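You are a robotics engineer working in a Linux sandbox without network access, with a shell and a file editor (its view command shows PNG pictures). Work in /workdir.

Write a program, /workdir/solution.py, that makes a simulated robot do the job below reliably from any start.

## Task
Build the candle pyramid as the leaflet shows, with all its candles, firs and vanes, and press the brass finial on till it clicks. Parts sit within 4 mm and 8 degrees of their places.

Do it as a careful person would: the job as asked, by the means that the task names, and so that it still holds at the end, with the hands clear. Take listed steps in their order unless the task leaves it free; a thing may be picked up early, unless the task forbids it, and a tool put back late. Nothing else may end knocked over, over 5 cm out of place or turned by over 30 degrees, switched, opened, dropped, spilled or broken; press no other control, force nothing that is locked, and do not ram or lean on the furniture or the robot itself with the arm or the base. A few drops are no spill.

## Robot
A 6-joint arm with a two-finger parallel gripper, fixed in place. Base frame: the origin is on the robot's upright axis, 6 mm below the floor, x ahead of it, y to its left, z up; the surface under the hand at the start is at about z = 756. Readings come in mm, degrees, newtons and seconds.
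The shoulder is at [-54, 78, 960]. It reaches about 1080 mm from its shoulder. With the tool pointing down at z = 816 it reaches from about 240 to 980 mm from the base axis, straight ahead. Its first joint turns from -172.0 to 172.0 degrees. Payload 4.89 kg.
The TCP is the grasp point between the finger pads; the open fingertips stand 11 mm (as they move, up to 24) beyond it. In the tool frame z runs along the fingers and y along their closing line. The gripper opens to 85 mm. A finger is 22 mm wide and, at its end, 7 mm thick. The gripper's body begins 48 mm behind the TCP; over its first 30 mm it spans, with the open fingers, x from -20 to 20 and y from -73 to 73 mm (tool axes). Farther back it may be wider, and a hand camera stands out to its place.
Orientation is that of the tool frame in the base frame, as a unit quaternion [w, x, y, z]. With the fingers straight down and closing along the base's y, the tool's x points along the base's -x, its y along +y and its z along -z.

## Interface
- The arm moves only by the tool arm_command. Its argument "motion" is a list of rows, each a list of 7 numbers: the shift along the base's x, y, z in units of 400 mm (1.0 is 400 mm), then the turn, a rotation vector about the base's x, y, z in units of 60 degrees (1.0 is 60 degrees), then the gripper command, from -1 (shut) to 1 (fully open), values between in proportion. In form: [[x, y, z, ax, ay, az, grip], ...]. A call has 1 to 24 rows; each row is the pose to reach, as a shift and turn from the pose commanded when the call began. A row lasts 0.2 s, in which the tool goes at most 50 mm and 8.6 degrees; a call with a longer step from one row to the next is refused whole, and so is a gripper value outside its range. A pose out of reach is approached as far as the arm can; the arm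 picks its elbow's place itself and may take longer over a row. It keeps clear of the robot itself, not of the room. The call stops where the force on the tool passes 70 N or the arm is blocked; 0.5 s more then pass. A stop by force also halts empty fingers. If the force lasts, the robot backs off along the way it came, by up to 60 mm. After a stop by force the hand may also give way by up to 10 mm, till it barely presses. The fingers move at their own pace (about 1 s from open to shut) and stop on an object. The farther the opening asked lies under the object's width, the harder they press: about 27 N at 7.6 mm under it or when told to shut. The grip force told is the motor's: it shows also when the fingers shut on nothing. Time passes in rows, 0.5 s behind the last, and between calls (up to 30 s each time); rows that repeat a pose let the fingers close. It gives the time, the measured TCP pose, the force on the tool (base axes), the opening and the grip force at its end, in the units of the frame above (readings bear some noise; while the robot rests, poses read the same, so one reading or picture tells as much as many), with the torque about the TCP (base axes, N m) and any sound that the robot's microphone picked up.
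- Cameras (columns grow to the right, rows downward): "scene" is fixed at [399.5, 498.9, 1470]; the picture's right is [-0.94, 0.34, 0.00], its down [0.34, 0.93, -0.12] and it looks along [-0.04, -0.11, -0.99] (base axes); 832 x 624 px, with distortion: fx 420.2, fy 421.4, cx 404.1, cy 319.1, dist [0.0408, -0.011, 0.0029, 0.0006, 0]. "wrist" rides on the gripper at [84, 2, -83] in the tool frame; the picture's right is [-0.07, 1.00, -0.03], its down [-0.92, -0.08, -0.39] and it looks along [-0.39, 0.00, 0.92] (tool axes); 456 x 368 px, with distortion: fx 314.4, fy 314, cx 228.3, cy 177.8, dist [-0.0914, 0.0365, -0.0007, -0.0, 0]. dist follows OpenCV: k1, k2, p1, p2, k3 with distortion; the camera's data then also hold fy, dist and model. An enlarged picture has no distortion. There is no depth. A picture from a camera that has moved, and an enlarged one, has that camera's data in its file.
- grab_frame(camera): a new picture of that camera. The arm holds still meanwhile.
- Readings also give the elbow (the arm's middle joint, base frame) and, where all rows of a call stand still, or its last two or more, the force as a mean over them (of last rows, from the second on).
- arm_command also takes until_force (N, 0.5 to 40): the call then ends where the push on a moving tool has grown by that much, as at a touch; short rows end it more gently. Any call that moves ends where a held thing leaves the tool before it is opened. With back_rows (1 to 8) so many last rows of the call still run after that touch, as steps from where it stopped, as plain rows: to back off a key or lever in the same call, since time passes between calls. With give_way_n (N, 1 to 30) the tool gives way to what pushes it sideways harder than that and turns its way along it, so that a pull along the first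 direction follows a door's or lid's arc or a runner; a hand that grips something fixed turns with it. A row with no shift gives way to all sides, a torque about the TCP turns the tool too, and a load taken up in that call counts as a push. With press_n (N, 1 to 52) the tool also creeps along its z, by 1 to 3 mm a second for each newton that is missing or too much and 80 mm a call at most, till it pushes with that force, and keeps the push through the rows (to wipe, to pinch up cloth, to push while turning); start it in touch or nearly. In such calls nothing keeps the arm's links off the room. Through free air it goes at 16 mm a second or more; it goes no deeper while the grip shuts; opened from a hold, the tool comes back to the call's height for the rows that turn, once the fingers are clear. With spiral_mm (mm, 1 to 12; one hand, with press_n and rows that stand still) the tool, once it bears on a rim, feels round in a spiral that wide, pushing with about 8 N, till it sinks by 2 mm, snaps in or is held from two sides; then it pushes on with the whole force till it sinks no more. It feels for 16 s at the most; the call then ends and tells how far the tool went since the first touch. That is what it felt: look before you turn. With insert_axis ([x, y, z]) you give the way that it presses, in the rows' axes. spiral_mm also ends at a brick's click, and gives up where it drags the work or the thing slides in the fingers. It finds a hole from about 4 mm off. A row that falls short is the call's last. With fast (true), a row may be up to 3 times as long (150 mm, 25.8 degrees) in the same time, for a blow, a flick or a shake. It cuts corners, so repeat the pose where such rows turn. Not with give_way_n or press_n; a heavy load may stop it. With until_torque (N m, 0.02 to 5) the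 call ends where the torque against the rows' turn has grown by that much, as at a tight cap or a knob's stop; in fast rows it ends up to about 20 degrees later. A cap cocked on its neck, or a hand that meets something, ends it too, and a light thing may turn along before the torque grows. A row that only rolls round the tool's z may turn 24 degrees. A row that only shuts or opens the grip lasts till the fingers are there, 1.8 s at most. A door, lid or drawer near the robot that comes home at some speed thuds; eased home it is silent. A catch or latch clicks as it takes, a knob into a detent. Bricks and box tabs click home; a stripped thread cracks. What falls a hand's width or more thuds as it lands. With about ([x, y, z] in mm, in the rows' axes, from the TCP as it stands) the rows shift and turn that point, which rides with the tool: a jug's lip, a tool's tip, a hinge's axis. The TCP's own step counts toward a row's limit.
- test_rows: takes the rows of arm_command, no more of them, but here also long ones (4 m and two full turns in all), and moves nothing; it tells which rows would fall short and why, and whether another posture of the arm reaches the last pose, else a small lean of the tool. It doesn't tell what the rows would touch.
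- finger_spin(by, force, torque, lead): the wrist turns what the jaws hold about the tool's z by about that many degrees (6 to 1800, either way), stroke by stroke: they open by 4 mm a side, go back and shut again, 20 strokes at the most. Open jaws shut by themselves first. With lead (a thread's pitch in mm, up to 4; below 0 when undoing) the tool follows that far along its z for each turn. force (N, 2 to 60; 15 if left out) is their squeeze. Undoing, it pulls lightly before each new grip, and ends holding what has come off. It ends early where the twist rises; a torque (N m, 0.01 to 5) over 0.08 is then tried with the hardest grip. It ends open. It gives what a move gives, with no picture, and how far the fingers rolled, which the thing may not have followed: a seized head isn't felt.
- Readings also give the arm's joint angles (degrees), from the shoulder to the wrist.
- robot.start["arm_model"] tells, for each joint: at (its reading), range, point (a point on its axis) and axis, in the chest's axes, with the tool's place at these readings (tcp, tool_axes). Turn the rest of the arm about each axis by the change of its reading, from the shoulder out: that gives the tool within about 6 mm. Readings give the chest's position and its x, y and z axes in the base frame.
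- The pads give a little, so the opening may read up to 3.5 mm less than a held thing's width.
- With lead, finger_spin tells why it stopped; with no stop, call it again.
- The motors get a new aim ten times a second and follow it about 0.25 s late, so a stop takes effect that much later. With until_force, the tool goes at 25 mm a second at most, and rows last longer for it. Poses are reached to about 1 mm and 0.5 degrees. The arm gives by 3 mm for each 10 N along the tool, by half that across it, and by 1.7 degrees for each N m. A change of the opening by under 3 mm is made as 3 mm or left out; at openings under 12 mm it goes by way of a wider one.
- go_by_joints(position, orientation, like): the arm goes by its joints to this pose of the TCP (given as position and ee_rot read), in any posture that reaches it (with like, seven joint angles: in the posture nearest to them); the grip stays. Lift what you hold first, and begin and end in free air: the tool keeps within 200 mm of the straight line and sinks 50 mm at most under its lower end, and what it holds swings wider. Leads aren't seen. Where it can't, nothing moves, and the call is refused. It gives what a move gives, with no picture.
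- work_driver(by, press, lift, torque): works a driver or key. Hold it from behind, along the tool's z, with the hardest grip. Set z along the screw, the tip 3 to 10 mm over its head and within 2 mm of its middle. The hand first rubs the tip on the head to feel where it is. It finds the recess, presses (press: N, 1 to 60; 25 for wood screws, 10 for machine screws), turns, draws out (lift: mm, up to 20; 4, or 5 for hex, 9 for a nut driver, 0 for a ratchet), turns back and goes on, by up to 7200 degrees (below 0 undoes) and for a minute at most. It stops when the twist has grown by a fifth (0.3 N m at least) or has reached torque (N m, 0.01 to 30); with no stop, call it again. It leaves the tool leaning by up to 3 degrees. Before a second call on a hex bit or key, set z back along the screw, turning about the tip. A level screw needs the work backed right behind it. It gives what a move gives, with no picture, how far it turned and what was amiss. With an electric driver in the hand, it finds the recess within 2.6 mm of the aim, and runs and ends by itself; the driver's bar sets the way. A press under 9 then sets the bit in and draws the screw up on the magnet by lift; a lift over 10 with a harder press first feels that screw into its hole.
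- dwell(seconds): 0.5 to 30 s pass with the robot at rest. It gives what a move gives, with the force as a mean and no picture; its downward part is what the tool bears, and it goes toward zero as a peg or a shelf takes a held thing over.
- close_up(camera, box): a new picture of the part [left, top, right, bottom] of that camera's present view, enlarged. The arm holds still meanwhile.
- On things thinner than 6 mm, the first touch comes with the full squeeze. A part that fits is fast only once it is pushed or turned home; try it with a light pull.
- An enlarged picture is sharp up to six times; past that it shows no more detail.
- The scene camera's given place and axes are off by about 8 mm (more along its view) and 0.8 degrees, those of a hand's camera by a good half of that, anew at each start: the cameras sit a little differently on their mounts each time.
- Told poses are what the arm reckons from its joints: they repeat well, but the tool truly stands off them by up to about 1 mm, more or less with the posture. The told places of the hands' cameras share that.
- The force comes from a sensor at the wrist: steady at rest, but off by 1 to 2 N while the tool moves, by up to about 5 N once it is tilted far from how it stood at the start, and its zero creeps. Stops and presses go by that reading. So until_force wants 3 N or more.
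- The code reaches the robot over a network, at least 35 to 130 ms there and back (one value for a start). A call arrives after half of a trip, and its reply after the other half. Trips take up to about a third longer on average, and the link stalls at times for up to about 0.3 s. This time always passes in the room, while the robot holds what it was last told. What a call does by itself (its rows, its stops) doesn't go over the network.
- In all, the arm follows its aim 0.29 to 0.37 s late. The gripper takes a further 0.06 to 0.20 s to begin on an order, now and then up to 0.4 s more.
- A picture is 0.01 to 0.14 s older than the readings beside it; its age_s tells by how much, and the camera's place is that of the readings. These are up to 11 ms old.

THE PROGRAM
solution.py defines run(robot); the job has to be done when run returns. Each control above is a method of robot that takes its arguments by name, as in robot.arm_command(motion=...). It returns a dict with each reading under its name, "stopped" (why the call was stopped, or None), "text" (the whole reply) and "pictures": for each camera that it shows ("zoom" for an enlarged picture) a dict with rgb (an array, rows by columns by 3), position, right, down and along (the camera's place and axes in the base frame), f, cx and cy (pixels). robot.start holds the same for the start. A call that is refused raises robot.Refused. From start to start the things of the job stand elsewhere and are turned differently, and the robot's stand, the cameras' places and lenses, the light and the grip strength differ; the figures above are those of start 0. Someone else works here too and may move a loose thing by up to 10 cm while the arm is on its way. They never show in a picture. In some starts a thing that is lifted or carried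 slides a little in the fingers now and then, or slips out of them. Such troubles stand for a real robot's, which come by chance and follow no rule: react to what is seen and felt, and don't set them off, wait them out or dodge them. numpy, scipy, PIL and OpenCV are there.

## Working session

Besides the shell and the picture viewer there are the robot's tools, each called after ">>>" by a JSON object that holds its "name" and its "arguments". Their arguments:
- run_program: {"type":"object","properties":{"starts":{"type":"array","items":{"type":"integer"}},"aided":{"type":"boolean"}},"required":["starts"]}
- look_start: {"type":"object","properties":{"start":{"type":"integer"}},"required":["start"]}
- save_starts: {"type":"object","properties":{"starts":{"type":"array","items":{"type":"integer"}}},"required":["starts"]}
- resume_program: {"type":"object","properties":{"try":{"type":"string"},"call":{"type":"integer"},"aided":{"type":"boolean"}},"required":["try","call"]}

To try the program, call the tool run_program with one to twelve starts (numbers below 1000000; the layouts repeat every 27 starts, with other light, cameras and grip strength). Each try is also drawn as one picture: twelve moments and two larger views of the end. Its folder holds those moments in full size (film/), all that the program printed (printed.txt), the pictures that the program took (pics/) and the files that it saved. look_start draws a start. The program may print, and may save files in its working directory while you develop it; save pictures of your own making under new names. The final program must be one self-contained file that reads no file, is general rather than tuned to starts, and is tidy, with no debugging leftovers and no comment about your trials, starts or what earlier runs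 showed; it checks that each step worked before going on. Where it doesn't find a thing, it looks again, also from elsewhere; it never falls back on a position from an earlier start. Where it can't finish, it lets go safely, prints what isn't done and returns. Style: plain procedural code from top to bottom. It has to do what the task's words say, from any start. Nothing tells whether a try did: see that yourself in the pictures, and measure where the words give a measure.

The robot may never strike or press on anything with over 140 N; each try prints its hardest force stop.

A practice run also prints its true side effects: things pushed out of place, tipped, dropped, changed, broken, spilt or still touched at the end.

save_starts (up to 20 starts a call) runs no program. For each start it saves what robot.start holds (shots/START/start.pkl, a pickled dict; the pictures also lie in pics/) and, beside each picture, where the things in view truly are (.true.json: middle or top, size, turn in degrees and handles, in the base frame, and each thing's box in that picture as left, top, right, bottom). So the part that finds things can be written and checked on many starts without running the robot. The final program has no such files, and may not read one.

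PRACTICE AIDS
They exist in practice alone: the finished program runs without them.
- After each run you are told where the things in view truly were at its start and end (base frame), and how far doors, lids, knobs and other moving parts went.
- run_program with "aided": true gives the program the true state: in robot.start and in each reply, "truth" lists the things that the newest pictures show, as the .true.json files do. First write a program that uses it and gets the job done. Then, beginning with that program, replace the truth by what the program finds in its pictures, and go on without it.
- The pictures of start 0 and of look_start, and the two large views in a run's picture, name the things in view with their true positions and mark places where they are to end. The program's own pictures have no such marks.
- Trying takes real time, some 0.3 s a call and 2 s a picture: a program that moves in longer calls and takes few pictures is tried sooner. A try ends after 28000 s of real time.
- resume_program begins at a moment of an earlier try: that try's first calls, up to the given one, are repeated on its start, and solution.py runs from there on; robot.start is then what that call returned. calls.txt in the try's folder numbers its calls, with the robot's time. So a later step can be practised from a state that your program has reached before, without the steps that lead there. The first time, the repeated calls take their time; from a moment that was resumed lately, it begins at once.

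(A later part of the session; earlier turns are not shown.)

View /workdir/runs/023_start266/film.png

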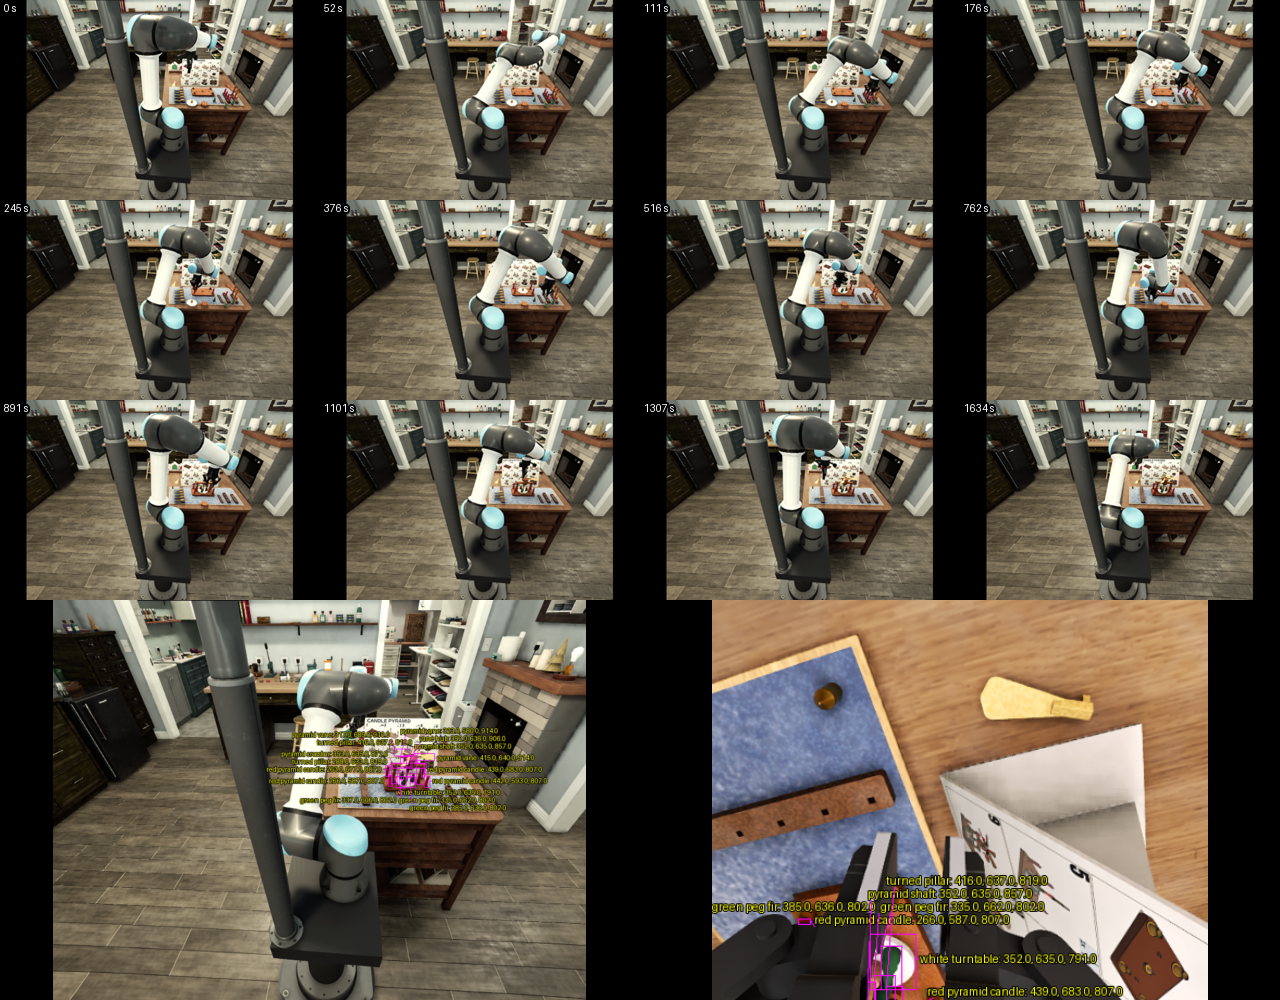

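```bash
cd /workdir && cat src/80_steps.py
```

```text
# ---------------------------------------------------------------- taking and placing parts

def go(goal):
    if not travel(goal):
        raise Mishap("the arm did not get to where it should")


def clear_of(thing, tool):
    """The pose on the way out from a grasp at which the fingertips are above the thing."""
    rise = corners_of(thing)[:, 2].max() + 15 - carry(tool, hand_corners(round(S["width"])))[:, 2].min()
    return shift(*way_out(tool) * max(rise, 30)) @ tool


def descend(tool, thing):
    """Lowers the empty hand gently to a pose at the thing."""
    if creep(shift(*way_out(tool) * 16) @ tool, 5, 6) or creep(tool, 2, 5):
        raise Mishap(f"the fingers met something on the way to a {thing['kind']}")


def make_room(thing, push):
    """Pushes a part along the ground with the shut hand and looks where it went."""
    start = push["start"]
    thing["pushes"] = thing.get("pushes", 0) + 1
    set_grip(0, 2)
    go(drawn_in(clear_of(thing, start), 3))
    descend(start, thing)
    creep(shift(*push["way"] * push["length"]) @ start, 3, 8)
    back = shift(*-push["way"] * 3) @ S["aim"]
    move([back, back] + climb(back, 40, way_out(back)))
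    thing["pose"] = between(thing["pose"], push["result"], (norm((back - start)[:3, 3]) + 3) / push["length"])
    if not measure(thing, heading(start)):
        raise Mishap(f"the {forget(thing)} did not go where it was pushed")


def lift():
    """Lifts the held part clear. One that sticks fast is left where it is, since the mat would come up with it."""
    goal, kind = drawn_in(shift(z=22) @ S["aim"], 2), S["held"]["kind"]
    if all(creep(goal, 2.5, 8) for _ in range(4)):
        release()
        raise Mishap(f"a {kind} sticks fast where it stands")


def pick(thing, chosen):
    """Takes the thing with the planned grasp and lifts it clear; one that is cocked in a hole is set straight first."""
    narrow, wide = chosen["widths"]
    set_grip(wide + PLAY, 0)
    go(drawn_in(clear_of(thing, thing["pose"] @ chosen["taken"]), 3))
    found = refit(thing, [snap(corners_of(thing), 8)], (2, 2, 0.1, 0.2, 0.2, 1), 2)
    if found["shown"] > 25 and not settle(thing, found):
        raise Mishap(f"a {forget(thing)} is not where it was")
    grasp = thing["pose"] @ chosen["taken"]
    descend(grasp, thing)
    set_grip(narrow - 9, 2)
    if not narrow - 3.6 < S["width"] < wide + 3:
        log("width", S["width"], narrow, wide)  #DEV
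        raise Mishap(f"the fingers did not close on the {thing['kind']} as they should")
    askew, square = (inv(S["tool"]) @ grasp @ inv(chosen[stage]) for stage in ("taken", "held"))
    S["held"] = thing
    thing.update({"pose": S["tool"] @ square, "in hand": square})
    thing["view"] = hold_view()
    if "seat" in thing and thing["pose"][2, 2] > 0.95:
        seat = true_seat(thing["kind"], thing.pop("seat"))
        if norm(seat[:3, 3] - thing["pose"][:3, 3]) < 12:
            upright = turn_about(thing["pose"][:3, 3], np.degrees(np.cross(thing["pose"][:3, 2], Z)))
            move(line(S["aim"], upright @ S["aim"], 2), touching=True)
    lift()
    if norm(turn_between(askew, square)) > 1:
        find_skew(askew)


def release():
    """Opens the fingers and backs off from the part."""
    thing, S["held"] = S["held"], None
    set_grip(S["width"] + PLAY + 0.5, 2)
    away = drawn_in(clear_of(thing, S["aim"]), 2)
    free = drawn_in(shift(*way_out(S["aim"]) * 18) @ S["aim"], 2)
    move(line(S["aim"], free, 6) + line(free, away, 15))


def best_turn(place):
    """Of the turns that leave the held part alike, the one in which the hand best brings it to the place."""
    thing = S["held"]
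    turns = alike(thing["kind"])
    points = near_obstacles(thing, place @ turns)
    for slack in (0, 2, 5):
        grasp = {"tool": inv(thing["in hand"]), "width": max(0, S["width"] - slack)}
        _, index = best_pose(shift(z=slack) @ place @ turns, grasp, points)
        if index is not None:
            return turns[index]
    raise Mishap(f"the {thing['kind']} sits too badly in the fingers to be placed")


def holding_at(pose, height=0.0):
    """The tool pose that has the held part this high over a pose."""
    return shift(z=height) @ pose @ inv(S["held"]["in hand"])


def offset_from(pose):
    """How far the held part is from a pose."""
    return S["tool"][:3, 3] - holding_at(pose)[:3, 3]


def hover(place, height):
    """Brings the held part that high over the place, anew if it slides on the way. Returns the place as turned."""
    for _ in range(4):
        go(holding_at(place, height))
        check_hold()
        if norm(turn_between(S["tool"], holding_at(place))) < 3 and norm(offset_from(place) - Z * height) < 3:
            return place
        place = place @ best_turn(place)
    raise Mishap(f"the {S['held']['kind']} keeps sliding in the fingers")


def put_down(spot):
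    check_hold()
    spot = hover(spot @ best_turn(spot), 20)
    if not creep(holding_at(spot, 3), 4, 5):
        creep(holding_at(spot, -1), 0.5, 3)
    release()


def sight_seat(kind, tool):
    """Fits what carries a kind of part to pictures from both sides of a tool pose. Tells whether it is there."""
    hosts = built(*{"crossbar": ("shaft", "pillar"), "finial": ("hub", "shaft")}.get(kind, SEATS[kind][:1]))
    size, views = S["held"]["shape"]["radius"], [[] for _ in hosts]
    below = [*(tool @ S["held"]["in hand"])[:2, 3], S["base"]["pose"][2, 3]]
    across = unit(tool[:3, 1] * [1, 1, 0]) * (35 + 0.4 * size)
    for side in sorted((across, -across), key=lambda way: way @ (tool - S["tool"])[:3, 3]):
        if travel_to_first((drawn_in(shift(*side + Z * rise) @ tool, 5) for rise in range(int(0.4 * size), 150, 15)), 14):
            for host, pictures in zip(hosts, views):
                pictures.append(snap([below], 50) if host is S["base"] else snap(corners_of(host), 6))
    seen = []
    for host, pictures in zip(hosts, views):
        slack = {"base": (2, 2, 0.7, 0, 0, 0.5), "turntable": (1, 1, 0.7, 0.3, 0.3, 15), "hub": (2, 2, 0.7, 4, 4, 15)}
        seen.append(settle(host, refit(host, pictures, slack.get(host["kind"], (1, 1, 0.5, 1, 1, 0)))))
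    return any(seen)


def ease_off(rise):
    """Takes the push off what the hand bears on, and rises that much more."""
    move(line(S["aim"], shift(z=max(0, (S["tool"] - S["aim"])[2, 3] + rise)) @ S["aim"], 6), 0, touching=True)


def feel_down(seat, step, unloaded, firm, lowest=-3.5):
    """Lowers the held part step by step, giving way sideways, till it bears with that force or is that low."""
    eased = 0
    for _ in range(60):
        push = S["force"] - unloaded
        bears, rubs = push[2] > firm, norm(push[:2]) > max(1.3, 0.25 * push[2])
        eased = eased + 1 if bears else 0
        if bears and not rubs or eased > 3 or offset_from(seat)[2] < lowest:
            break
        move([shift(*np.clip(0.15 * push[:2], -1, 1) * rubs, 0 if bears else -step) @ S["aim"]], 0, touching=True)
    return offset_from(seat)


def work_in(seat, depth):
    """Lowers the held part into its seat. Where it lands on a rim, it is tried at the likeliest place beside.

    A candle sits tight in its cup: once it has entered it is pushed on, since a pull would lift the base.
    """
    kind = S["held"]["kind"]
    grid = np.stack(np.meshgrid(*[np.arange(-4, 4.1, 0.2)] * 2, [0]), -1).reshape(-1, 3)
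    offsets, even = carry(turn(Z * heading(S["tool"])), grid), 1 / (1 + norm(grid / [1.2, 0.8, 1]) ** 2)
    odds, gate, step = even, depth, np.clip(depth / 8, 1.2, 2.5)
    if creep(holding_at(seat, depth + 4), 5, 5):
        move([shift(z=4) @ S["aim"]])
        gate = offset_from(seat)[2] - 4
    unloaded = S["force"]
    for _ in range(16):
        aim = shift(*offsets[odds.argmax()]) @ seat
        move([holding_at(aim, gate + 3.5), holding_at(aim, gate + 1.5)])
        offset = feel_down(seat, step, unloaded, 7 if kind == "candle" else 3)
        entered = kind == "candle" and offset[2] < depth - 2.2
        if entered:
            feel_down(seat, step, unloaded, 25, 1)
            offset = feel_down(seat, step, unloaded, 10)
        elif 2.5 < offset[2] < min(depth, 14) - 4:
            offset = feel_down(seat, step, unloaded, 7)
        log("insert", kind, grid[odds.argmax(), :2], "got", carry(turn(-Z * heading(S["tool"])), offset))  #DEV
        if (S["force"] - unloaded)[2] < 1.2:
            raise Mishap(f"the {kind} met nothing where its seat should be")
        if entered or offset[2] < max(3, 0.4 * min(depth, 14)):
            return
        log_pic(S["held"], "stuck")  #DEV
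        odds = (even if offset[2] < gate - 4 else odds) * (1 - 0.97 * np.exp(-(norm((offsets - offset)[:, :2]) / 0.7) ** 4))
        gate = offset[2]
        ease_off(3.5)
    raise Mishap(f"the {kind} did not go in")


def insert(thing, number):
    """Brings the held part over its seat and lowers it till it is home."""
    kind, depth = thing["kind"], SEATS[thing["kind"]][2] * S["scale"]
    for last_try in (False, True):
        check_hold()
        spin = best_turn(seat_pose(kind, number))
        if sight_seat(kind, holding_at(seat_pose(kind, number) @ spin, depth + (45 if kind in ("hub", "turntable") else 15))):
            break
        if last_try:
            raise Mishap(f"the {kind}'s seat is not where it was")
        find_base_again()
    seat = hover(seat_pose(kind, number) @ spin, depth + 18)
    S["clicked"] = False
    work_in(seat, depth)
    ease_off(-0.3)
    thing.update(built=True, seat=number)
    release()


def press_on(thing, force):
    """Presses on a part's point with a fingertip of the shut hand, harder step by step, up to a click or that force."""
    point = top_of(thing)
    touches = [shift(*point) @ pointing_down(facing(point, spin)) @ shift(0, 3, -fingertip(0)) for spin in range(-150, 151, 30)]
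    _, index = best_pose(shift(z=-8) @ touches, {"tool": np.eye(4), "width": 0}, obstacles(thing))
    if index is None:
        raise Mishap(f"the hand can't get at the {thing['kind']} to press it")
    set_grip(0, 2)
    go(shift(z=12) @ touches[index])
    unloaded = S["force"]
    if not creep(shift(z=-12) @ touches[index], 1.5, 4):
        raise Mishap(f"the fingers did not meet the {thing['kind']}")
    first = S["tool"]
    for _ in range(25):
        if S["clicked"] or (S["force"] - unloaded)[2] > force or (first - S["tool"])[2, 3] > 12:
            break
        move([shift(*0.7 * (touches[index] - S["tool"])[:2, 3], -2.5) @ S["aim"]], touching=True)
    ease_off(22)


def misfit(thing):
    """Looks at a part that was put in its seat. Returns how far it is off and by how much it leans."""
    kind, hubs = thing["kind"], built("hub") if thing["kind"] == "vane" else []
    views = close_views([thing, *hubs], heading(S["tool"]))
    if not [locate(one, views) for one in (*hubs, thing)][-1]:
        raise Mishap(f"the {forget(thing)} is not in its place")
    seat, anchor = true_seat(kind, thing["seat"]), 0 * Z if kind == "vane" else thing["shape"]["middle"]
    off = carry(thing["pose"], anchor) - carry(seat, anchor)
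    tilt = abs(wrap(angle_between(thing["pose"][:3, 2], seat[:3, 2]), 180))
    log("seated", kind, (off @ seat[:3, :3]).round(2), "tilt %.1f" % tilt, "yaw %.1f" % bearing((inv(S["base"]["pose"]) @ thing["pose"])[:3, 0]))  #DEV
    return off, tilt


def check_seated(thing):
    """Looks whether the part sits in its place; if not, it counts as loose again. A candle that stands high is pressed in."""
    off, tilt = misfit(thing)
    if thing["kind"] == "candle" and 2 < off[2] < 12 and tilt < 7:
        press_on(thing, 35)
        off, tilt = misfit(thing)
    if norm(off) > 3.5 or tilt > 7:
        thing["built"] = False
        raise Mishap(f"the {thing['kind']} is not in its place")


def next_move(thing):
    """What to do next with a loose part: a plan to take it, or a push where that is awkward or impossible; or None."""
    chosen = plan_part(thing)
    awkward = not chosen or chosen["cost"] > 50 and thing["kind"] not in ROUND
    return awkward and plan_push(thing) or chosen


def relay(thing, chosen):
    """Brings a part to the planned spot and looks how it has come to rest."""
    pick(thing, chosen)
    put_down(chosen["spot"])
    thing["laid"] = True
    if not measure(thing, facing(middle_of(thing))):
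        raise Mishap(f"the {forget(thing)} did not stay where it was put")


def clear_way_to(thing):
    """Lays down the nearest tall part that stands where the arm needs room."""
    for part in sorted(loose("shaft", "pillar"), key=lambda one: norm(middle_of(one) - middle_of(thing))):
        kind, in_way = part["kind"], 0 < norm(middle_of(part) - middle_of(thing)) < 280 and abs(part["pose"][2, 2]) > 0.5
        if in_way and built(SEATS[kind][0]) and measure(part, facing(middle_of(part))):
            chosen = plan_relay(part, [seat_pose(kind, number) for number in free_seats(kind)], 70)
            if chosen:
                log_plan(part, chosen)  #DEV
                relay(part, chosen)
                return
    raise Mishap(f"the {thing['kind']} can't be taken where it is")


def add_part(kind):
    """Brings one part of this kind into the pyramid, or at least to where it can be taken better."""
    find_lost()
    if not loose(kind):
        set_grip(85)
        search(STEPS, overview(S["ground"]), *TABLE)
    if not loose(kind):
        raise Mishap(f"no {kind} can be found")
    for thing in sorted(loose(kind), key=lambda part: (part.get("tries", 0), abs(part["pose"][2, 2]))):
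        chosen = plan_part(thing)
        if chosen:
            break
    thing["tries"] = thing.get("tries", 0) + 1
    yaw = heading(thing["pose"] @ chosen["taken"]) if chosen else facing(middle_of(thing), S["dice"].uniform(-100, 100))
    check_surroundings(thing, yaw)
    if not measure(thing, yaw):
        raise Mishap(f"a {forget(thing)} is not where it was")
    chosen = next_move(thing)
    if chosen: log_plan(thing, chosen)  #DEV
    if not chosen:
        clear_way_to(thing)
    elif "way" in chosen:
        make_room(thing, chosen)
    elif "seat" in chosen:
        pick(thing, chosen)
        insert(thing, chosen["seat"])
        check_seated(thing)
    else:
        relay(thing, chosen)


def set_aside(thing):
    """Puts the held part down on a free spot, as it hangs in the fingers."""
    rest = resting(thing["kind"], shift(*-thing["pose"][:3, 3]) @ thing["pose"])
    spots = [spot for free in free_spots(thing, rest) for spot in free @ alike(thing["kind"]) if spot[2, 2] * rest[2, 2] >= 0]
    grasp = {"tool": inv(thing["in hand"]), "width": S["width"]}
    for rise in (0, 5, 15, 40):
        _, index = best_pose(shift(z=rise) @ np.reshape(spots, (-1, 4, 4)), grasp, obstacles(thing))
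        if index is not None and travel(holding_at(spots[index], rise + 30)):
            break
    creep(shift(z=S["ground"][2, 3] - S["aim"][2, 3]) @ S["aim"], 2, 4)
    release()


def recover():
    """Gets the hand empty and up in free air."""
    for _ in range(3):
        try:
            if S["held"]:
                move(climb(S["aim"], 70))
                set_aside(S["held"])
            else:
                set_grip(max(S["grip"], S["width"] + PLAY * (S["width"] > S["grip"] + 1)))
            move(climb(S["aim"], 50, way_out(S["aim"])))
            return
        except Mishap as trouble:
            print(f"While letting go, {trouble}.")


def finial_ready():
    """Whether the finial stands upright where the hand can take it once the vanes are on."""
    return any(finial["pose"][2, 2] > 0.98 and norm((finial["pose"] - S["base"]["pose"])[:2, 3]) > ROTOR_ROOM
               for finial in loose("finial"))


def persist(action, done, attempts):
    """Repeats an action till its work is done. Tells whether it is."""
    S["setbacks"] = 0
    for _ in range(attempts):
        if done() or S["setbacks"] > 5:
            break
        try:
            log_state(getattr(action, "args", ["press"])[0])  #DEV
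            action()
            S["setbacks"] = 0
        except Mishap as trouble:
            print(f"Setback: {trouble}.")
            S["setbacks"] += 1
            recover()
    return done()


def build():
    """Does the leaflet's steps in their order, as far as they can be done."""
    for kind, count in STEPS.items():
        if kind in ("crossbar", "hub", "vane") and free_seats(kind):
            persist(functools.partial(add_part, "finial"), finial_ready, 3)
        if not persist(functools.partial(add_part, kind), lambda: not free_seats(kind), 3 * count + 7):
            return
    persist(lambda: press_on(built("finial")[0], 56), lambda: S["clicked"], 3)


def run(robot):
    start = robot.start
    S.update(robot=robot, lenses=start.get("pictures"), grip=85.0, held=None, things=[], lost=[], setbacks=0,
             clicked=False, dice=np.random.default_rng(0))
    if resumed(robot): return finish()  #DEV
    note(start)
    read_arm(start)
    S["aim"] = S["tool"]
    S["mount"] = S["told mount"] = inv(S["tool"]) @ camera_pose(start["pictures"]["wrist"])
    if not survey():
        print("Not done: the pyramid's base was not found, so nothing is built.")
        return
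    finish()


def finish():
    build()
    recover()
    undone = [kind for kind in STEPS if free_seats(kind)] or ["the finial's click"] * (not S["clicked"])
    print(f"Not done: {', '.join(undone)}." if undone else "The pyramid is built.")
```

```bash
cd /workdir && cat src/35_clear.py src/60_plan.py src/70_places.py src/72_push.py
```

```text
# ---------------------------------------------------------------- keeping clear

@functools.cache
def hand_boxes(width):
    """Boxes round the +y half of the hand: finger, palm, body, plug, the camera and its strut."""
    x, _, z = S["mount"][:3, 3]
    body = [[(-a, 0, -160), (a, b, -89)] for a, b in ((38, 19), (31, 31), (19, 38))]
    return np.vstack([finger_boxes(width), body, [[(-20, 0, -95), (20, 32, -48)], [(-59, 0, -127), (0, 18, -81)],
                                                  [(x - 17, 0, z - 36), (x + 28, 20, z + 7)],
                                                  [(0, 0, z - 55), (x + 10, 14, z - 8)]]])


@functools.cache
def hand_corners(width):
    corners = np.array([corner for box in hand_boxes(width) for corner in itertools.product(*box.T)])
    return np.vstack([corners, corners * [1, -1, 1]])


def beyond_mat(points):
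    """How far outside the mat's edge the points lie; over the mat this is negative."""
    return (abs(carry(inv(S["ground"]), points)[..., :2]) - np.array(MAT) * S["scale"]).max(-1)


def over_ground(points):
    return points[..., 2] - S["ground"][2, 3] + MAT_THICKNESS * S["scale"] * (beyond_mat(points) > 2)


def obstacles(*left_out):
    """Points on all known things and on the mat's edge."""
    rim = ring(oblong(-1, 1, -1, 1) * MAT * S["scale"], 0)
    return np.vstack([carry(S["ground"], spread(rim, np.roll(rim, -1, 0), 3)[0])]
                     + [carry(thing["pose"], thing["shape"]["skin"]) for thing in others(*left_out)])


def gap(tool, width, points, enough=12.0):
    """The least distance from the hand to the points, up to what is enough."""
    boxes, local = hand_boxes(round(width)), carry(inv(tool), points)
    local[:, 1] = abs(local[:, 1])
    near = local[((local > boxes[:, 0].min(0) - enough) & (local < boxes[:, 1].max(0) + enough)).all(1)]
    near = near[(near[:, 2] < enough - 70) | (abs(near[:, 0]) < 20 + enough), None]
    return norm(near - np.clip(near, boxes[:, 0], boxes[:, 1])).min(initial=enough)


def arm_gap(tool, points):
    """The least distance from the wrist and the forearm to the points."""
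    (joints,), _, (side,), (link,) = posture(tool)
    wrist = carry(tool, -Z * S["hand"])
    elbow = S["shoulder"] + carry(turn(Z * joints[0]) @ turn(Y * joints[1]), Z * S["upper"])
    chain = np.array([carry(tool, -Z * 180), wrist, wrist + S["wrist"] * link, wrist + S["wrist"] * link - 127 * side, elbow])
    offsets, ways = points[points[:, 2] > chain[:, 2].min() - 90, None] - chain[:-1], np.diff(chain, axis=0)
    shares = np.clip((offsets * ways).sum(-1) / norm(ways) ** 2, 0, 1)
    return norm(offsets - shares[..., None] * ways).min(initial=90) - 55


def way_out(tool):
    """The steepest way up on which what is between the open fingers does not meet them."""
    return unit(Z - tool[2, 1] * tool[:3, 1])


def climb(pose, height, way=Z):
    """Poses from this one upward; they draw in where the arm would not reach."""
    spare = min(8.0, posture(pose)[1][0])
    return [drawn_in(shift(*way * rise) @ pose, spare) for rise in np.linspace(0, height, 1 + int(np.ceil(height / 28)))]


def load():
    """Points on what is held, in the tool's frame."""
    return carry(S["held"]["in hand"], S["held"]["shape"]["skin"][::7]) if S["held"] else np.zeros((1, 3))


def is_clear(tool, tree, room=12.0):
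    """Whether the hand, the arm and what is held keep that far from the ground and from the tree's points."""
    return (over_ground(carry(tool, np.vstack([hand_corners(round(S["width"])), load()]))).min() >= room
            and gap(tool, S["width"], tree.data, room) >= room and arm_gap(tool, tree.data) >= room
            and tree.query(carry(tool, load()), distance_upper_bound=room)[0].min() >= room)


def route(goal):
    """A path up, over and down to the goal that keeps the hand, the arm and what is held off all known things."""
    if not S["things"]:
        return sweep(S["aim"], goal)
    hull, tree = np.vstack([hand_corners(round(S["width"])), load()]), cKDTree(obstacles(S["held"]))
    floor = max([S["ground"][2, 3] + 20] + [corners_of(thing)[:, 2].max() for thing in loose(*STEPS) if not S["held"]])
    for height in floor + np.arange(10, 300, 15):
        up, down = (climb(end, max(0, height - carry(end, hull)[:, 2].min())) for end in (S["aim"], goal))
        over = sweep(up[-1], down[-1])
        if all(is_clear(pose, tree) for a, b in zip(up[-1:] + over, over) for pose in line(a, b, 20)):
            return up[1:] + up[1:][-1:] + over + down[1:][-1:] + down[-2::-1]
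    return None


def travel(goal):
    """Goes to the pose by a clear route and tells whether it got there."""
    path = route(goal) if reachable(goal)[0] else None
    return bool(path) and not move(path)["stopped"]


def travel_to_first(goals, room):
    """Goes to the first of the poses that is in reach and has that much room round it. Tells whether it did."""
    tree = cKDTree(obstacles(S["held"]))
    for goal in goals:
        if reachable(goal)[0] and is_clear(goal, tree, room):
            return travel(goal)
    return False


# ---------------------------------------------------------------- planning grasps

# Where each part may be held: x and z in its own frame, how far the closing line is rolled from its y about its x,
# and how far it is then swung about its z.
HOLDS = {"candle": [(0, 54, 0, 0)], "turntable": [(0, 22, 0, swing) for swing in range(0, 120, 15)],
         "fir": [(0, 13, 0, 0)], "shaft": [(0, 98, 0, 0), (0, 60, 0, 0)], "pillar": [(0, 85, 0, 0), (0, 107, 0, 0)],
         "crossbar": [(x, 6, 0, 0) for x in (0, 25, -25, 50, -50, 70, -70)],
         "hub": [(0, 8, 0, swing) for swing in range(0, 60, 15)],
         "vane": [(6.5, 5, 0, 0), (6.5, 5, 180, 0), (16, 5, 90, 0), (16, 5, 270, 0), (0, -7, 180, 90)],
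         "finial": [(0, 15, 0, 0), (0, 15, 90, 0)]}
SKEWS = {"vane": (0, 15, -15, 30, -30), "crossbar": (0, 7, -7, 14, -14)}  # how far the pads may stand askew on flat sides
PITCHES = [45, -45, 55, -55, *range(-120, 121, 10)]  # how the hand may lean about the closing line
DEPTHS = (-6, -4.5, -3, -1.5, 0, 1.2, 2.5, 4, 5.5, 10, 18)  # how far the fingertips may go past the hold
PLAY = 6.5  # how much wider than a part the fingers open


def pinch(points, aside, depth):
    """Where along y pads close on the points when their tips go this deep, and a cost for how poorly they hold."""
    between = points[(abs(points[:, 0] - aside) < 11) & (points[:, 2] < depth) & (points[:, 2] > depth - 37.5)]
    low, high = between[:, 1].min(initial=99), between[:, 1].max(initial=-99)
    if not 5 < high - low < 75:
        return low, high, np.inf
    patches = [between[abs(between[:, 1] - side) < 0.04] for side in (low, high)]
    length = max(norm(np.ptp(patch, axis=0)) for patch in patches)
    bites = np.array([depth - patch[:, 2].min() for patch in patches])
    return low, high, 50 / length + (16 / (bites + 0.5)).sum() if length > 1.8 and bites.max() > 1.2 else np.inf


@functools.cache
def grasps(kind):
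    """Ways to hold a part: the tool's pose in the part's frame and the width there, as it is taken and once the pads
    have set it square, and a cost."""
    shape, found = S["shapes"][kind], []
    points = np.vstack([shape["points"], surface(kind)])
    for (x, z, roll, swing), skew, pitch in itertools.product(HOLDS[kind], SKEWS.get(kind, [0]), PITCHES):
        if kind not in ROUND and z > 0 and abs(pitch) > (45 if kind == "crossbar" else 30) or roll % 180 and abs(skew) > 15:
            continue
        frame, square = (shift(x * S["scale"], 0, z * S["scale"]) @ turn(Z * swing) @ turn(X * (roll + extra))
                         @ turn(Y * (180 + pitch)) for extra in (skew, 0))
        local = carry(inv(frame), points)
        for aside, depth in itertools.product((0, 6, -6) if kind in ROUND or z < 0 else [0], DEPTHS):
            low, high, cost = pinch(local, aside, depth)
            endwise = kind == "finial" and roll > 0
            if cost == np.inf or endwise and high - low < 35 * S["scale"] or kind == "vane" and depth < -3:
                continue
            taken = held = {"tool": frame @ shift(aside, (low + high) / 2, depth - fingertip(high - low)), "width": high - low}
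            if skew:
                low, high, _ = pinch(carry(inv(square), points), aside, max(depth, -3))
                held = {"tool": square @ shift(aside, (low + high) / 2, depth - fingertip(high - low)), "width": high - low}
            if gap(taken["tool"], taken["width"] + PLAY, shape["skin"]) > (0.5 if roll else 2):
                cost += 0.3 * abs(aside) + 0.25 * abs(x) + 0.03 * max(0, pitch) + 25 * endwise
                cost += (0.3 if kind == "vane" and not roll else 0.8) * abs(skew)
                for flip in (0, 180) if kind == "vane" else [0]:
                    found.append({"taken": dict(taken, tool=taken["tool"] @ turn(Z * flip)), "cost": cost + flip / 36,
                                  "held": dict(held, tool=held["tool"] @ turn(Z * flip))})
    return found


def alike(kind):
    """The turns of a part that leave it looking the same."""
    turns = np.array([turn(Z * spin) for spin in range(0, 360, 15 if kind in ROUND else PERIOD.get(kind, 360))])
    if kind in ("pillar", "crossbar"):
        return np.vstack([turns, turns @ turn_about(S["shapes"][kind]["middle"], X * 180)])
    return turns


def strain(tools):
    """A cost for each tool pose from its lean and from the arm's posture; infinite where the arm can't take it."""
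    lean, (joints, stretch, _, _) = angle_between(tools[:, :3, 2], -Z), posture(tools)
    cost = (0.2 * lean + 0.002 * lean ** 2 + 0.004 * abs(joints[:, 5]) + 0.3 * np.maximum(0, joints[:, 2] - 140)
            + 0.1 * np.maximum(0, 25 - stretch))
    allowed = (lean < (64 if S["held"] else 58)) & (abs(joints[:, 5]) < 168)
    return np.where(allowed & reachable(tools, 3) & reachable(shift(z=20) @ tools, 3), cost, np.inf)


def crowding(tool, width, points, limit):
    """A cost for how closely the hand passes other things at a grasp and on its way there.

    After setbacks it may pass more closely.
    """
    corners = carry(tool, np.vstack([hand_corners(round(width)), hand_corners(round(width + PLAY))]))
    tight = over_ground(corners).min()
    if tight < 1:
        return np.inf
    points = points[points[:, 2] > corners[:, 2].min() - 2.5]
    beside, room = points[points[:, 2] > corners[:, 2].min()], 10.0
    tight = min(tight, gap(tool, width, points, 2.5), gap(tool, width + PLAY, points, 2.5))
    for rise in (0, 12, 28, 50, 80, 120):
        pose = drawn_in(shift(*way_out(tool) * rise) @ tool, 5) if rise > 30 else shift(*way_out(tool) * rise) @ tool
        room = gap(pose, width + PLAY, beside, room)
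        cost = 4 * (2.5 - tight) + 0.17 * (10 - room) ** 2
        if min(tight / 0.9, room / 1.3) < 2 / (2 + S["setbacks"]) or cost > limit:
            return np.inf
    return cost if arm_gap(tool, beside) > 15 else np.inf


def best_pose(poses, grasp, points, limit=np.inf):
    """The cost and the index of that pose of a part in which this grasp is easiest."""
    tools, best = poses @ grasp["tool"], (np.inf, None)
    costs = strain(tools) + S["dice"].random(len(tools)) * min(3 * S["setbacks"], 8)
    for k in np.argsort(costs):
        if costs[k] < limit:
            total = costs[k] + crowding(tools[k], grasp["width"], points, limit - costs[k])
            if total < limit:
                best, limit = (total, k), total - 0.3
    return best


def near_obstacles(thing, poses):
    points = obstacles(thing)
    distance = cKDTree(poses[:, :2, 3]).query(points[:, :2])[0]
    return points[distance < thing["shape"]["radius"] + 70 + 2 * np.maximum(0, points[:, 2] - poses[:, 2, 3].min())]


def can_be_taken(thing):
    poses = thing["pose"] @ alike(thing["kind"])
    points = near_obstacles(thing, poses)
    return any(best_pose(poses, grasp["taken"], points)[0] < np.inf for grasp in grasps(thing["kind"]))


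def least_strain(poses, options, stage):
    """For each of the grasps, its least strain over the poses of a part."""
    tools = np.reshape([grasp[stage]["tool"] for grasp in options], (-1, 1, 4, 4))
    return strain((poses @ tools).reshape(-1, 4, 4)).reshape(-1, len(poses)).min(1)


def plan(thing, start, places, limit=np.inf, any_will_do=False):
    """The cheapest way to take the thing in the start pose and bring it to one of the places, or None."""
    if not len(places):
        return None
    turns, options = alike(thing["kind"]), [grasp for grasp in grasps(thing["kind"]) if grasp["cost"] < limit]
    starts, ends = start @ turns, np.vstack([place @ turns for place in places])
    here, there, best = near_obstacles(thing, starts), near_obstacles(thing, ends), None
    before = least_strain(starts, options, "taken")
    after = least_strain(ends, options, "held") + [grasp["cost"] for grasp in options]
    for k in np.argsort(before + after):
        if before[k] + after[k] >= limit:
            break
        grasp = options[k]
        taking, first = best_pose(starts, grasp["taken"], here, limit - after[k])
        if first is not None:
            putting, last = best_pose(ends, grasp["held"], there, limit - grasp["cost"] - taking)
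            if last is not None:
                best = {"taken": turns[first] @ grasp["taken"]["tool"], "held": turns[first] @ grasp["held"]["tool"],
                        "widths": (grasp["held"]["width"], grasp["taken"]["width"]), "place": last // len(turns),
                        "cost": grasp["cost"] + taking + putting}
                limit = 0 if any_will_do else best["cost"] - 1
    return best


# ---------------------------------------------------------------- where the parts go

# For each part: the part that carries it, its seats on that part and how deep it goes on or in.
SEATS = {"candle": ("base", [shift(*cup) for cup in CUPS], 14),
         "turntable": ("base", [shift(z=3)], 12),
         "fir": ("turntable", [seat @ shift(z=-7) for seat in FIR_SEATS], 7),
         "shaft": ("turntable", [shift(z=15.8)], 18),
         "pillar": ("base", [shift(*post, -15) for post in POSTS], 15),
         "crossbar": ("base", [shift(z=100)], 62),
         "hub": ("shaft", [shift(z=115)], 28),
         "vane": ("hub", VANE_SEATS, 10),
         "finial": ("shaft", [shift(z=131)], 12)}
ROTOR_ROOM = 185  # from this far off the pyramid's axis the hand gets down past the vanes


def built(*kinds):
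    return [thing for thing in S["things"] if thing["kind"] in kinds and thing["built"]]


def loose(*kinds):
    return [thing for thing in S["things"] if thing["kind"] in kinds and not thing["built"]]


def true_seat(kind, number):
    """A seat's pose, leaning as the part that carries it does."""
    carrier, seats, _ = SEATS[kind]
    return built(carrier)[0]["pose"] @ shift(*seats[number][:3, 3] * (S["scale"] - 1)) @ seats[number]


def seat_pose(kind, number):
    """The upright pose to which a part is brought."""
    pose = level(true_seat(kind, number))
    if kind != "vane":
        pose[:3, :3] = S["base"]["pose"][:3, :3]
    if kind == "crossbar":
        left, right = sorted((top_of(pillar) for pillar in built("pillar")), key=lambda top: top @ pose[:3, 0])
        pose = shift(*true_seat("hub", 0)[:2, 3], pose[2, 3]) @ turn(Z * bearing(right - left))
    if kind in ("hub", "finial"):
        pose[:2, 3] = top_of(built("shaft")[0])[:2]
    return pose


def top_of(thing):
    """The upper end of a round part's axis."""
    return max(carry(thing["pose"], [0 * Z, 2 * thing["shape"]["middle"]]), key=lambda end: end[2])


def free_seats(kind):
    return [number for number in range(STEPS[kind]) if all(thing["seat"] != number for thing in built(kind))]


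def free_spots(thing, rest):
    """Roomy places on the mat, clear of the pyramid's vanes, to put a thing down so that it rests in the given way."""
    tree = cKDTree(obstacles(thing)[:, :2])
    rest = shift(*-carry(rest, thing["shape"]["middle"])[:2]) @ rest
    outline = thing["shape"]["skin"][::len(thing["shape"]["skin"]) // 30]
    places = np.array([S["ground"] @ shift(u, v) for u in range(-300, 301, 15) for v in range(-135, 136, 15)])
    in_reach = reachable([shift(*place[:3, 3] + 30 * Z) @ pointing_down(facing(place[:3, 3])) for place in places], 50)
    upright, spots = thing["kind"] in ROUND and rest[2, 2] > 0.99, []
    for yaw in [0] if upright else range(0, 360, 30):
        poses = places @ turn(Z * yaw) @ rest
        room = np.array([tree.query(carry(pose, outline)[:, :2])[0].min() for pose in poses]) * in_reach
        if thing["kind"] == "finial":
            room *= norm(places[:, :2, 3] - S["base"]["pose"][:2, 3]) > ROTOR_ROOM + 10
        for _ in range(6 if upright else 2):
            if room.max() > 12:
                spots.append(poses[room.argmax()])
                room *= norm(places[:, :2, 3] - places[room.argmax(), :2, 3]) > 50
    return spots


def plan_to_spot(thing, spots):
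    """A plan to put the thing down on one of the spots, if need be from a little above it; or None."""
    for rise in (0, 4, 9):
        found = plan(thing, thing["pose"], [shift(z=rise) @ spot for spot in spots])
        if found:
            return dict(found, spot=shift(z=rise) @ spots[found["place"]])
    return None


def must_stand_first(thing):
    """Whether the part has to be stood up on the mat first, since the hand can't lean far enough at its seat."""
    upright = thing["pose"][2, 2]
    return {"fir": upright < 0.3, "finial": upright < 0.95 or bool(free_seats("vane"))}.get(thing["kind"], False)


def plan_relay(thing, goals, limit):
    """A plan to put the thing where it can be taken anew and brought to one of the goals at that cost; or None."""
    kind = thing["kind"]
    tilt = 0 if kind == "fir" and not must_stand_first(thing) else LYING.get(kind, 0)
    rest = lying_vane(VANE_ROLL) if kind == "vane" else resting(kind, turn(Y * tilt))
    return plan_to_spot(thing, [spot for spot in free_spots(thing, rest) if plan(thing, spot, goals, limit - 4, True)])


def plan_roll(vane):
    """A plan to lay a vane on a free spot, rolled as far as can be toward the way it usually lies; or None."""
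    off = wrap(np.degrees(np.arctan2(vane["pose"][2, 1], vane["pose"][2, 2])) - VANE_ROLL + 20) - 20
    for share in (0.2, 0.4, 0.7, 1):
        found = plan_to_spot(vane, free_spots(vane, lying_vane(VANE_ROLL + off * share)))
        if found:
            return found
    return None


def plan_part(thing):
    """A plan that brings the part to a free seat, else to a spot on the way; None if it can't be taken."""
    if not can_be_taken(thing):
        return None
    kind, free = thing["kind"], free_seats(thing["kind"])
    balancing = [number for number in free if kind == "vane" and number ^ 1 not in free]
    easy, hard = (30, 45) if kind == "crossbar" else (50, 140)
    found = plan(thing, thing["pose"], [seat_pose(kind, number) for number in balancing], easy)
    if found:
        return dict(found, seat=balancing[found["place"]])
    standing_up = must_stand_first(thing)
    goals = free_spots(thing, np.eye(4)) if standing_up else [seat_pose(kind, number) for number in free]
    for limit in (easy + 3 * S["setbacks"], hard):
        found = plan(thing, thing["pose"], goals, limit)
        if found:
            return dict(found, spot=goals[found["place"]]) if standing_up else dict(found, seat=free[found["place"]])
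        found = plan_relay(thing, goals, limit) if limit == hard or not thing.get("laid") else None
        if found:
            return found
    return plan_roll(thing) if kind == "vane" else None


# ---------------------------------------------------------------- making room by pushing

EASY_REACH = 880  # how far from the shoulder the hand can still point any way


def ease(pose, kind, points):
    """How well a part in this pose lies for taking: by the room round its best hold, less for being far off."""
    holds = carry(pose, [(x * S["scale"], 0, z * S["scale"]) for x, z, _, _ in HOLDS[kind] if z > 0])
    room = norm((points[points[:, 2] > holds[:, 2].min() - 4, None] - holds)[..., :2]).min(0, initial=38)
    return (8 * np.sqrt(room) - 0.3 * np.maximum(0, norm((holds - S["shoulder"])[:, :2]) - EASY_REACH)).max()


def pushed(thing, point, way, length):
    """The poses that a thing goes through, every 5 mm, while a fingertip pushes that point of it along the ground."""
    pose, middle, poses = thing["pose"], middle_of(thing), []
    footprint = norm((carry(pose, thing["shape"]["skin"]) - middle)[:, :2]).mean()
    for _ in range(0, length, 5):
        lever = np.cross(Z, point - middle)
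        step = shift(*way * 5) @ turn_about(point, Z * np.degrees(5 * lever @ way / (footprint ** 2 + lever @ lever)))
        pose, middle, point = step @ pose, carry(step, middle), carry(step, point)
        poses.append(pose)
    return poses


def pushes(part):
    """Pushes on the part from all sides, with what each gains for taking it."""
    outline = corners_of(part)[ConvexHull(corners_of(part)[:, :2]).vertices] * [1, 1, 0]
    points, sides, _ = spread(outline, np.roll(outline, -1, 0), 15)
    in_way, fixed = near_obstacles(part, part["pose"][None]), obstacles(part)
    fixed = fixed[norm(fixed - middle_of(part)) < part["shape"]["radius"] + 110]
    now, off_mat = ease(part["pose"], part["kind"], fixed), max(0, beyond_mat(middle_of(part)) + 15)
    for point, way in zip(points, np.cross(Z, unit(np.roll(outline, -1, 0) - outline))[sides]):
        for count, pose in enumerate(pushed(part, point, way, 70 if part["kind"] == "crossbar" else 25), 1):
            if (depth_in(dict(part, pose=pose), in_way).max(initial=0) > 2.5 or norm(turn_between(part["pose"], pose)) > 35
                    or beyond_mat(carry(pose, part["shape"]["middle"])) > off_mat):
                break
            yield {"gain": ease(pose, part["kind"], fixed) - now - 0.3 * count, "point": point, "way": way,
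                   "length": 5 * count + 3, "result": pose}


def pushing_pose(part, push):
    """The pose of the shut hand, 3 mm short of the part, from which it can make this push; or None."""
    point, way = push["point"], push["way"]
    own = carry(part["pose"], np.vstack([part["shape"]["skin"], part["shape"]["points"]]))
    points, outward = near_obstacles(part, part["pose"][None]), unit((point - S["shoulder"]) * [1, 1, 0])
    for height, lean, spin in itertools.product((2 - MAT_THICKNESS * S["scale"], 2, 9), range(0, 45, 8), (0, 180, 90, 270)):
        tool = turn(np.cross(outward, Z) * lean) @ pointing_down(bearing(way) + spin) @ shift(z=-fingertip(0))
        tool = shift(*point[:2], S["ground"][2, 3] + height - carry(tool, hand_corners(round(PLAY)))[:, 2].min()) @ tool
        if strain(np.array([shift(*-way * 8) @ tool]))[0] < np.inf:
            start = next((shift(*-way * back) @ tool for back in range(8, 45) if gap(shift(*-way * back) @ tool, 0, own) > 2.5), tool)
            path = np.array([shift(*way * done) @ start for done in np.linspace(0, push["length"], 5)])
            bites = 0 < gap(start, 0, own - 2.5 * Z) < min(gap(start, 0, own) + 1.7, 5.5)
            if bites and strain(path).max() < np.inf and all(crowding(pose, 0, points, 20) < 20 for pose in path):
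                return start
    return None


def plan_push(part):
    """A push after which the part lies better for taking; or None."""
    would_tip = part["kind"] in ROUND and abs(part["pose"][2, 2]) > 0.9
    if would_tip or part.get("pushes", 0) > 3:
        return None
    for push in sorted((push for push in pushes(part) if push["gain"] > 2), key=lambda option: -option["gain"]):
        start = pushing_pose(part, push)
        if start is not None:
            return dict(push, start=start)
    return None
```

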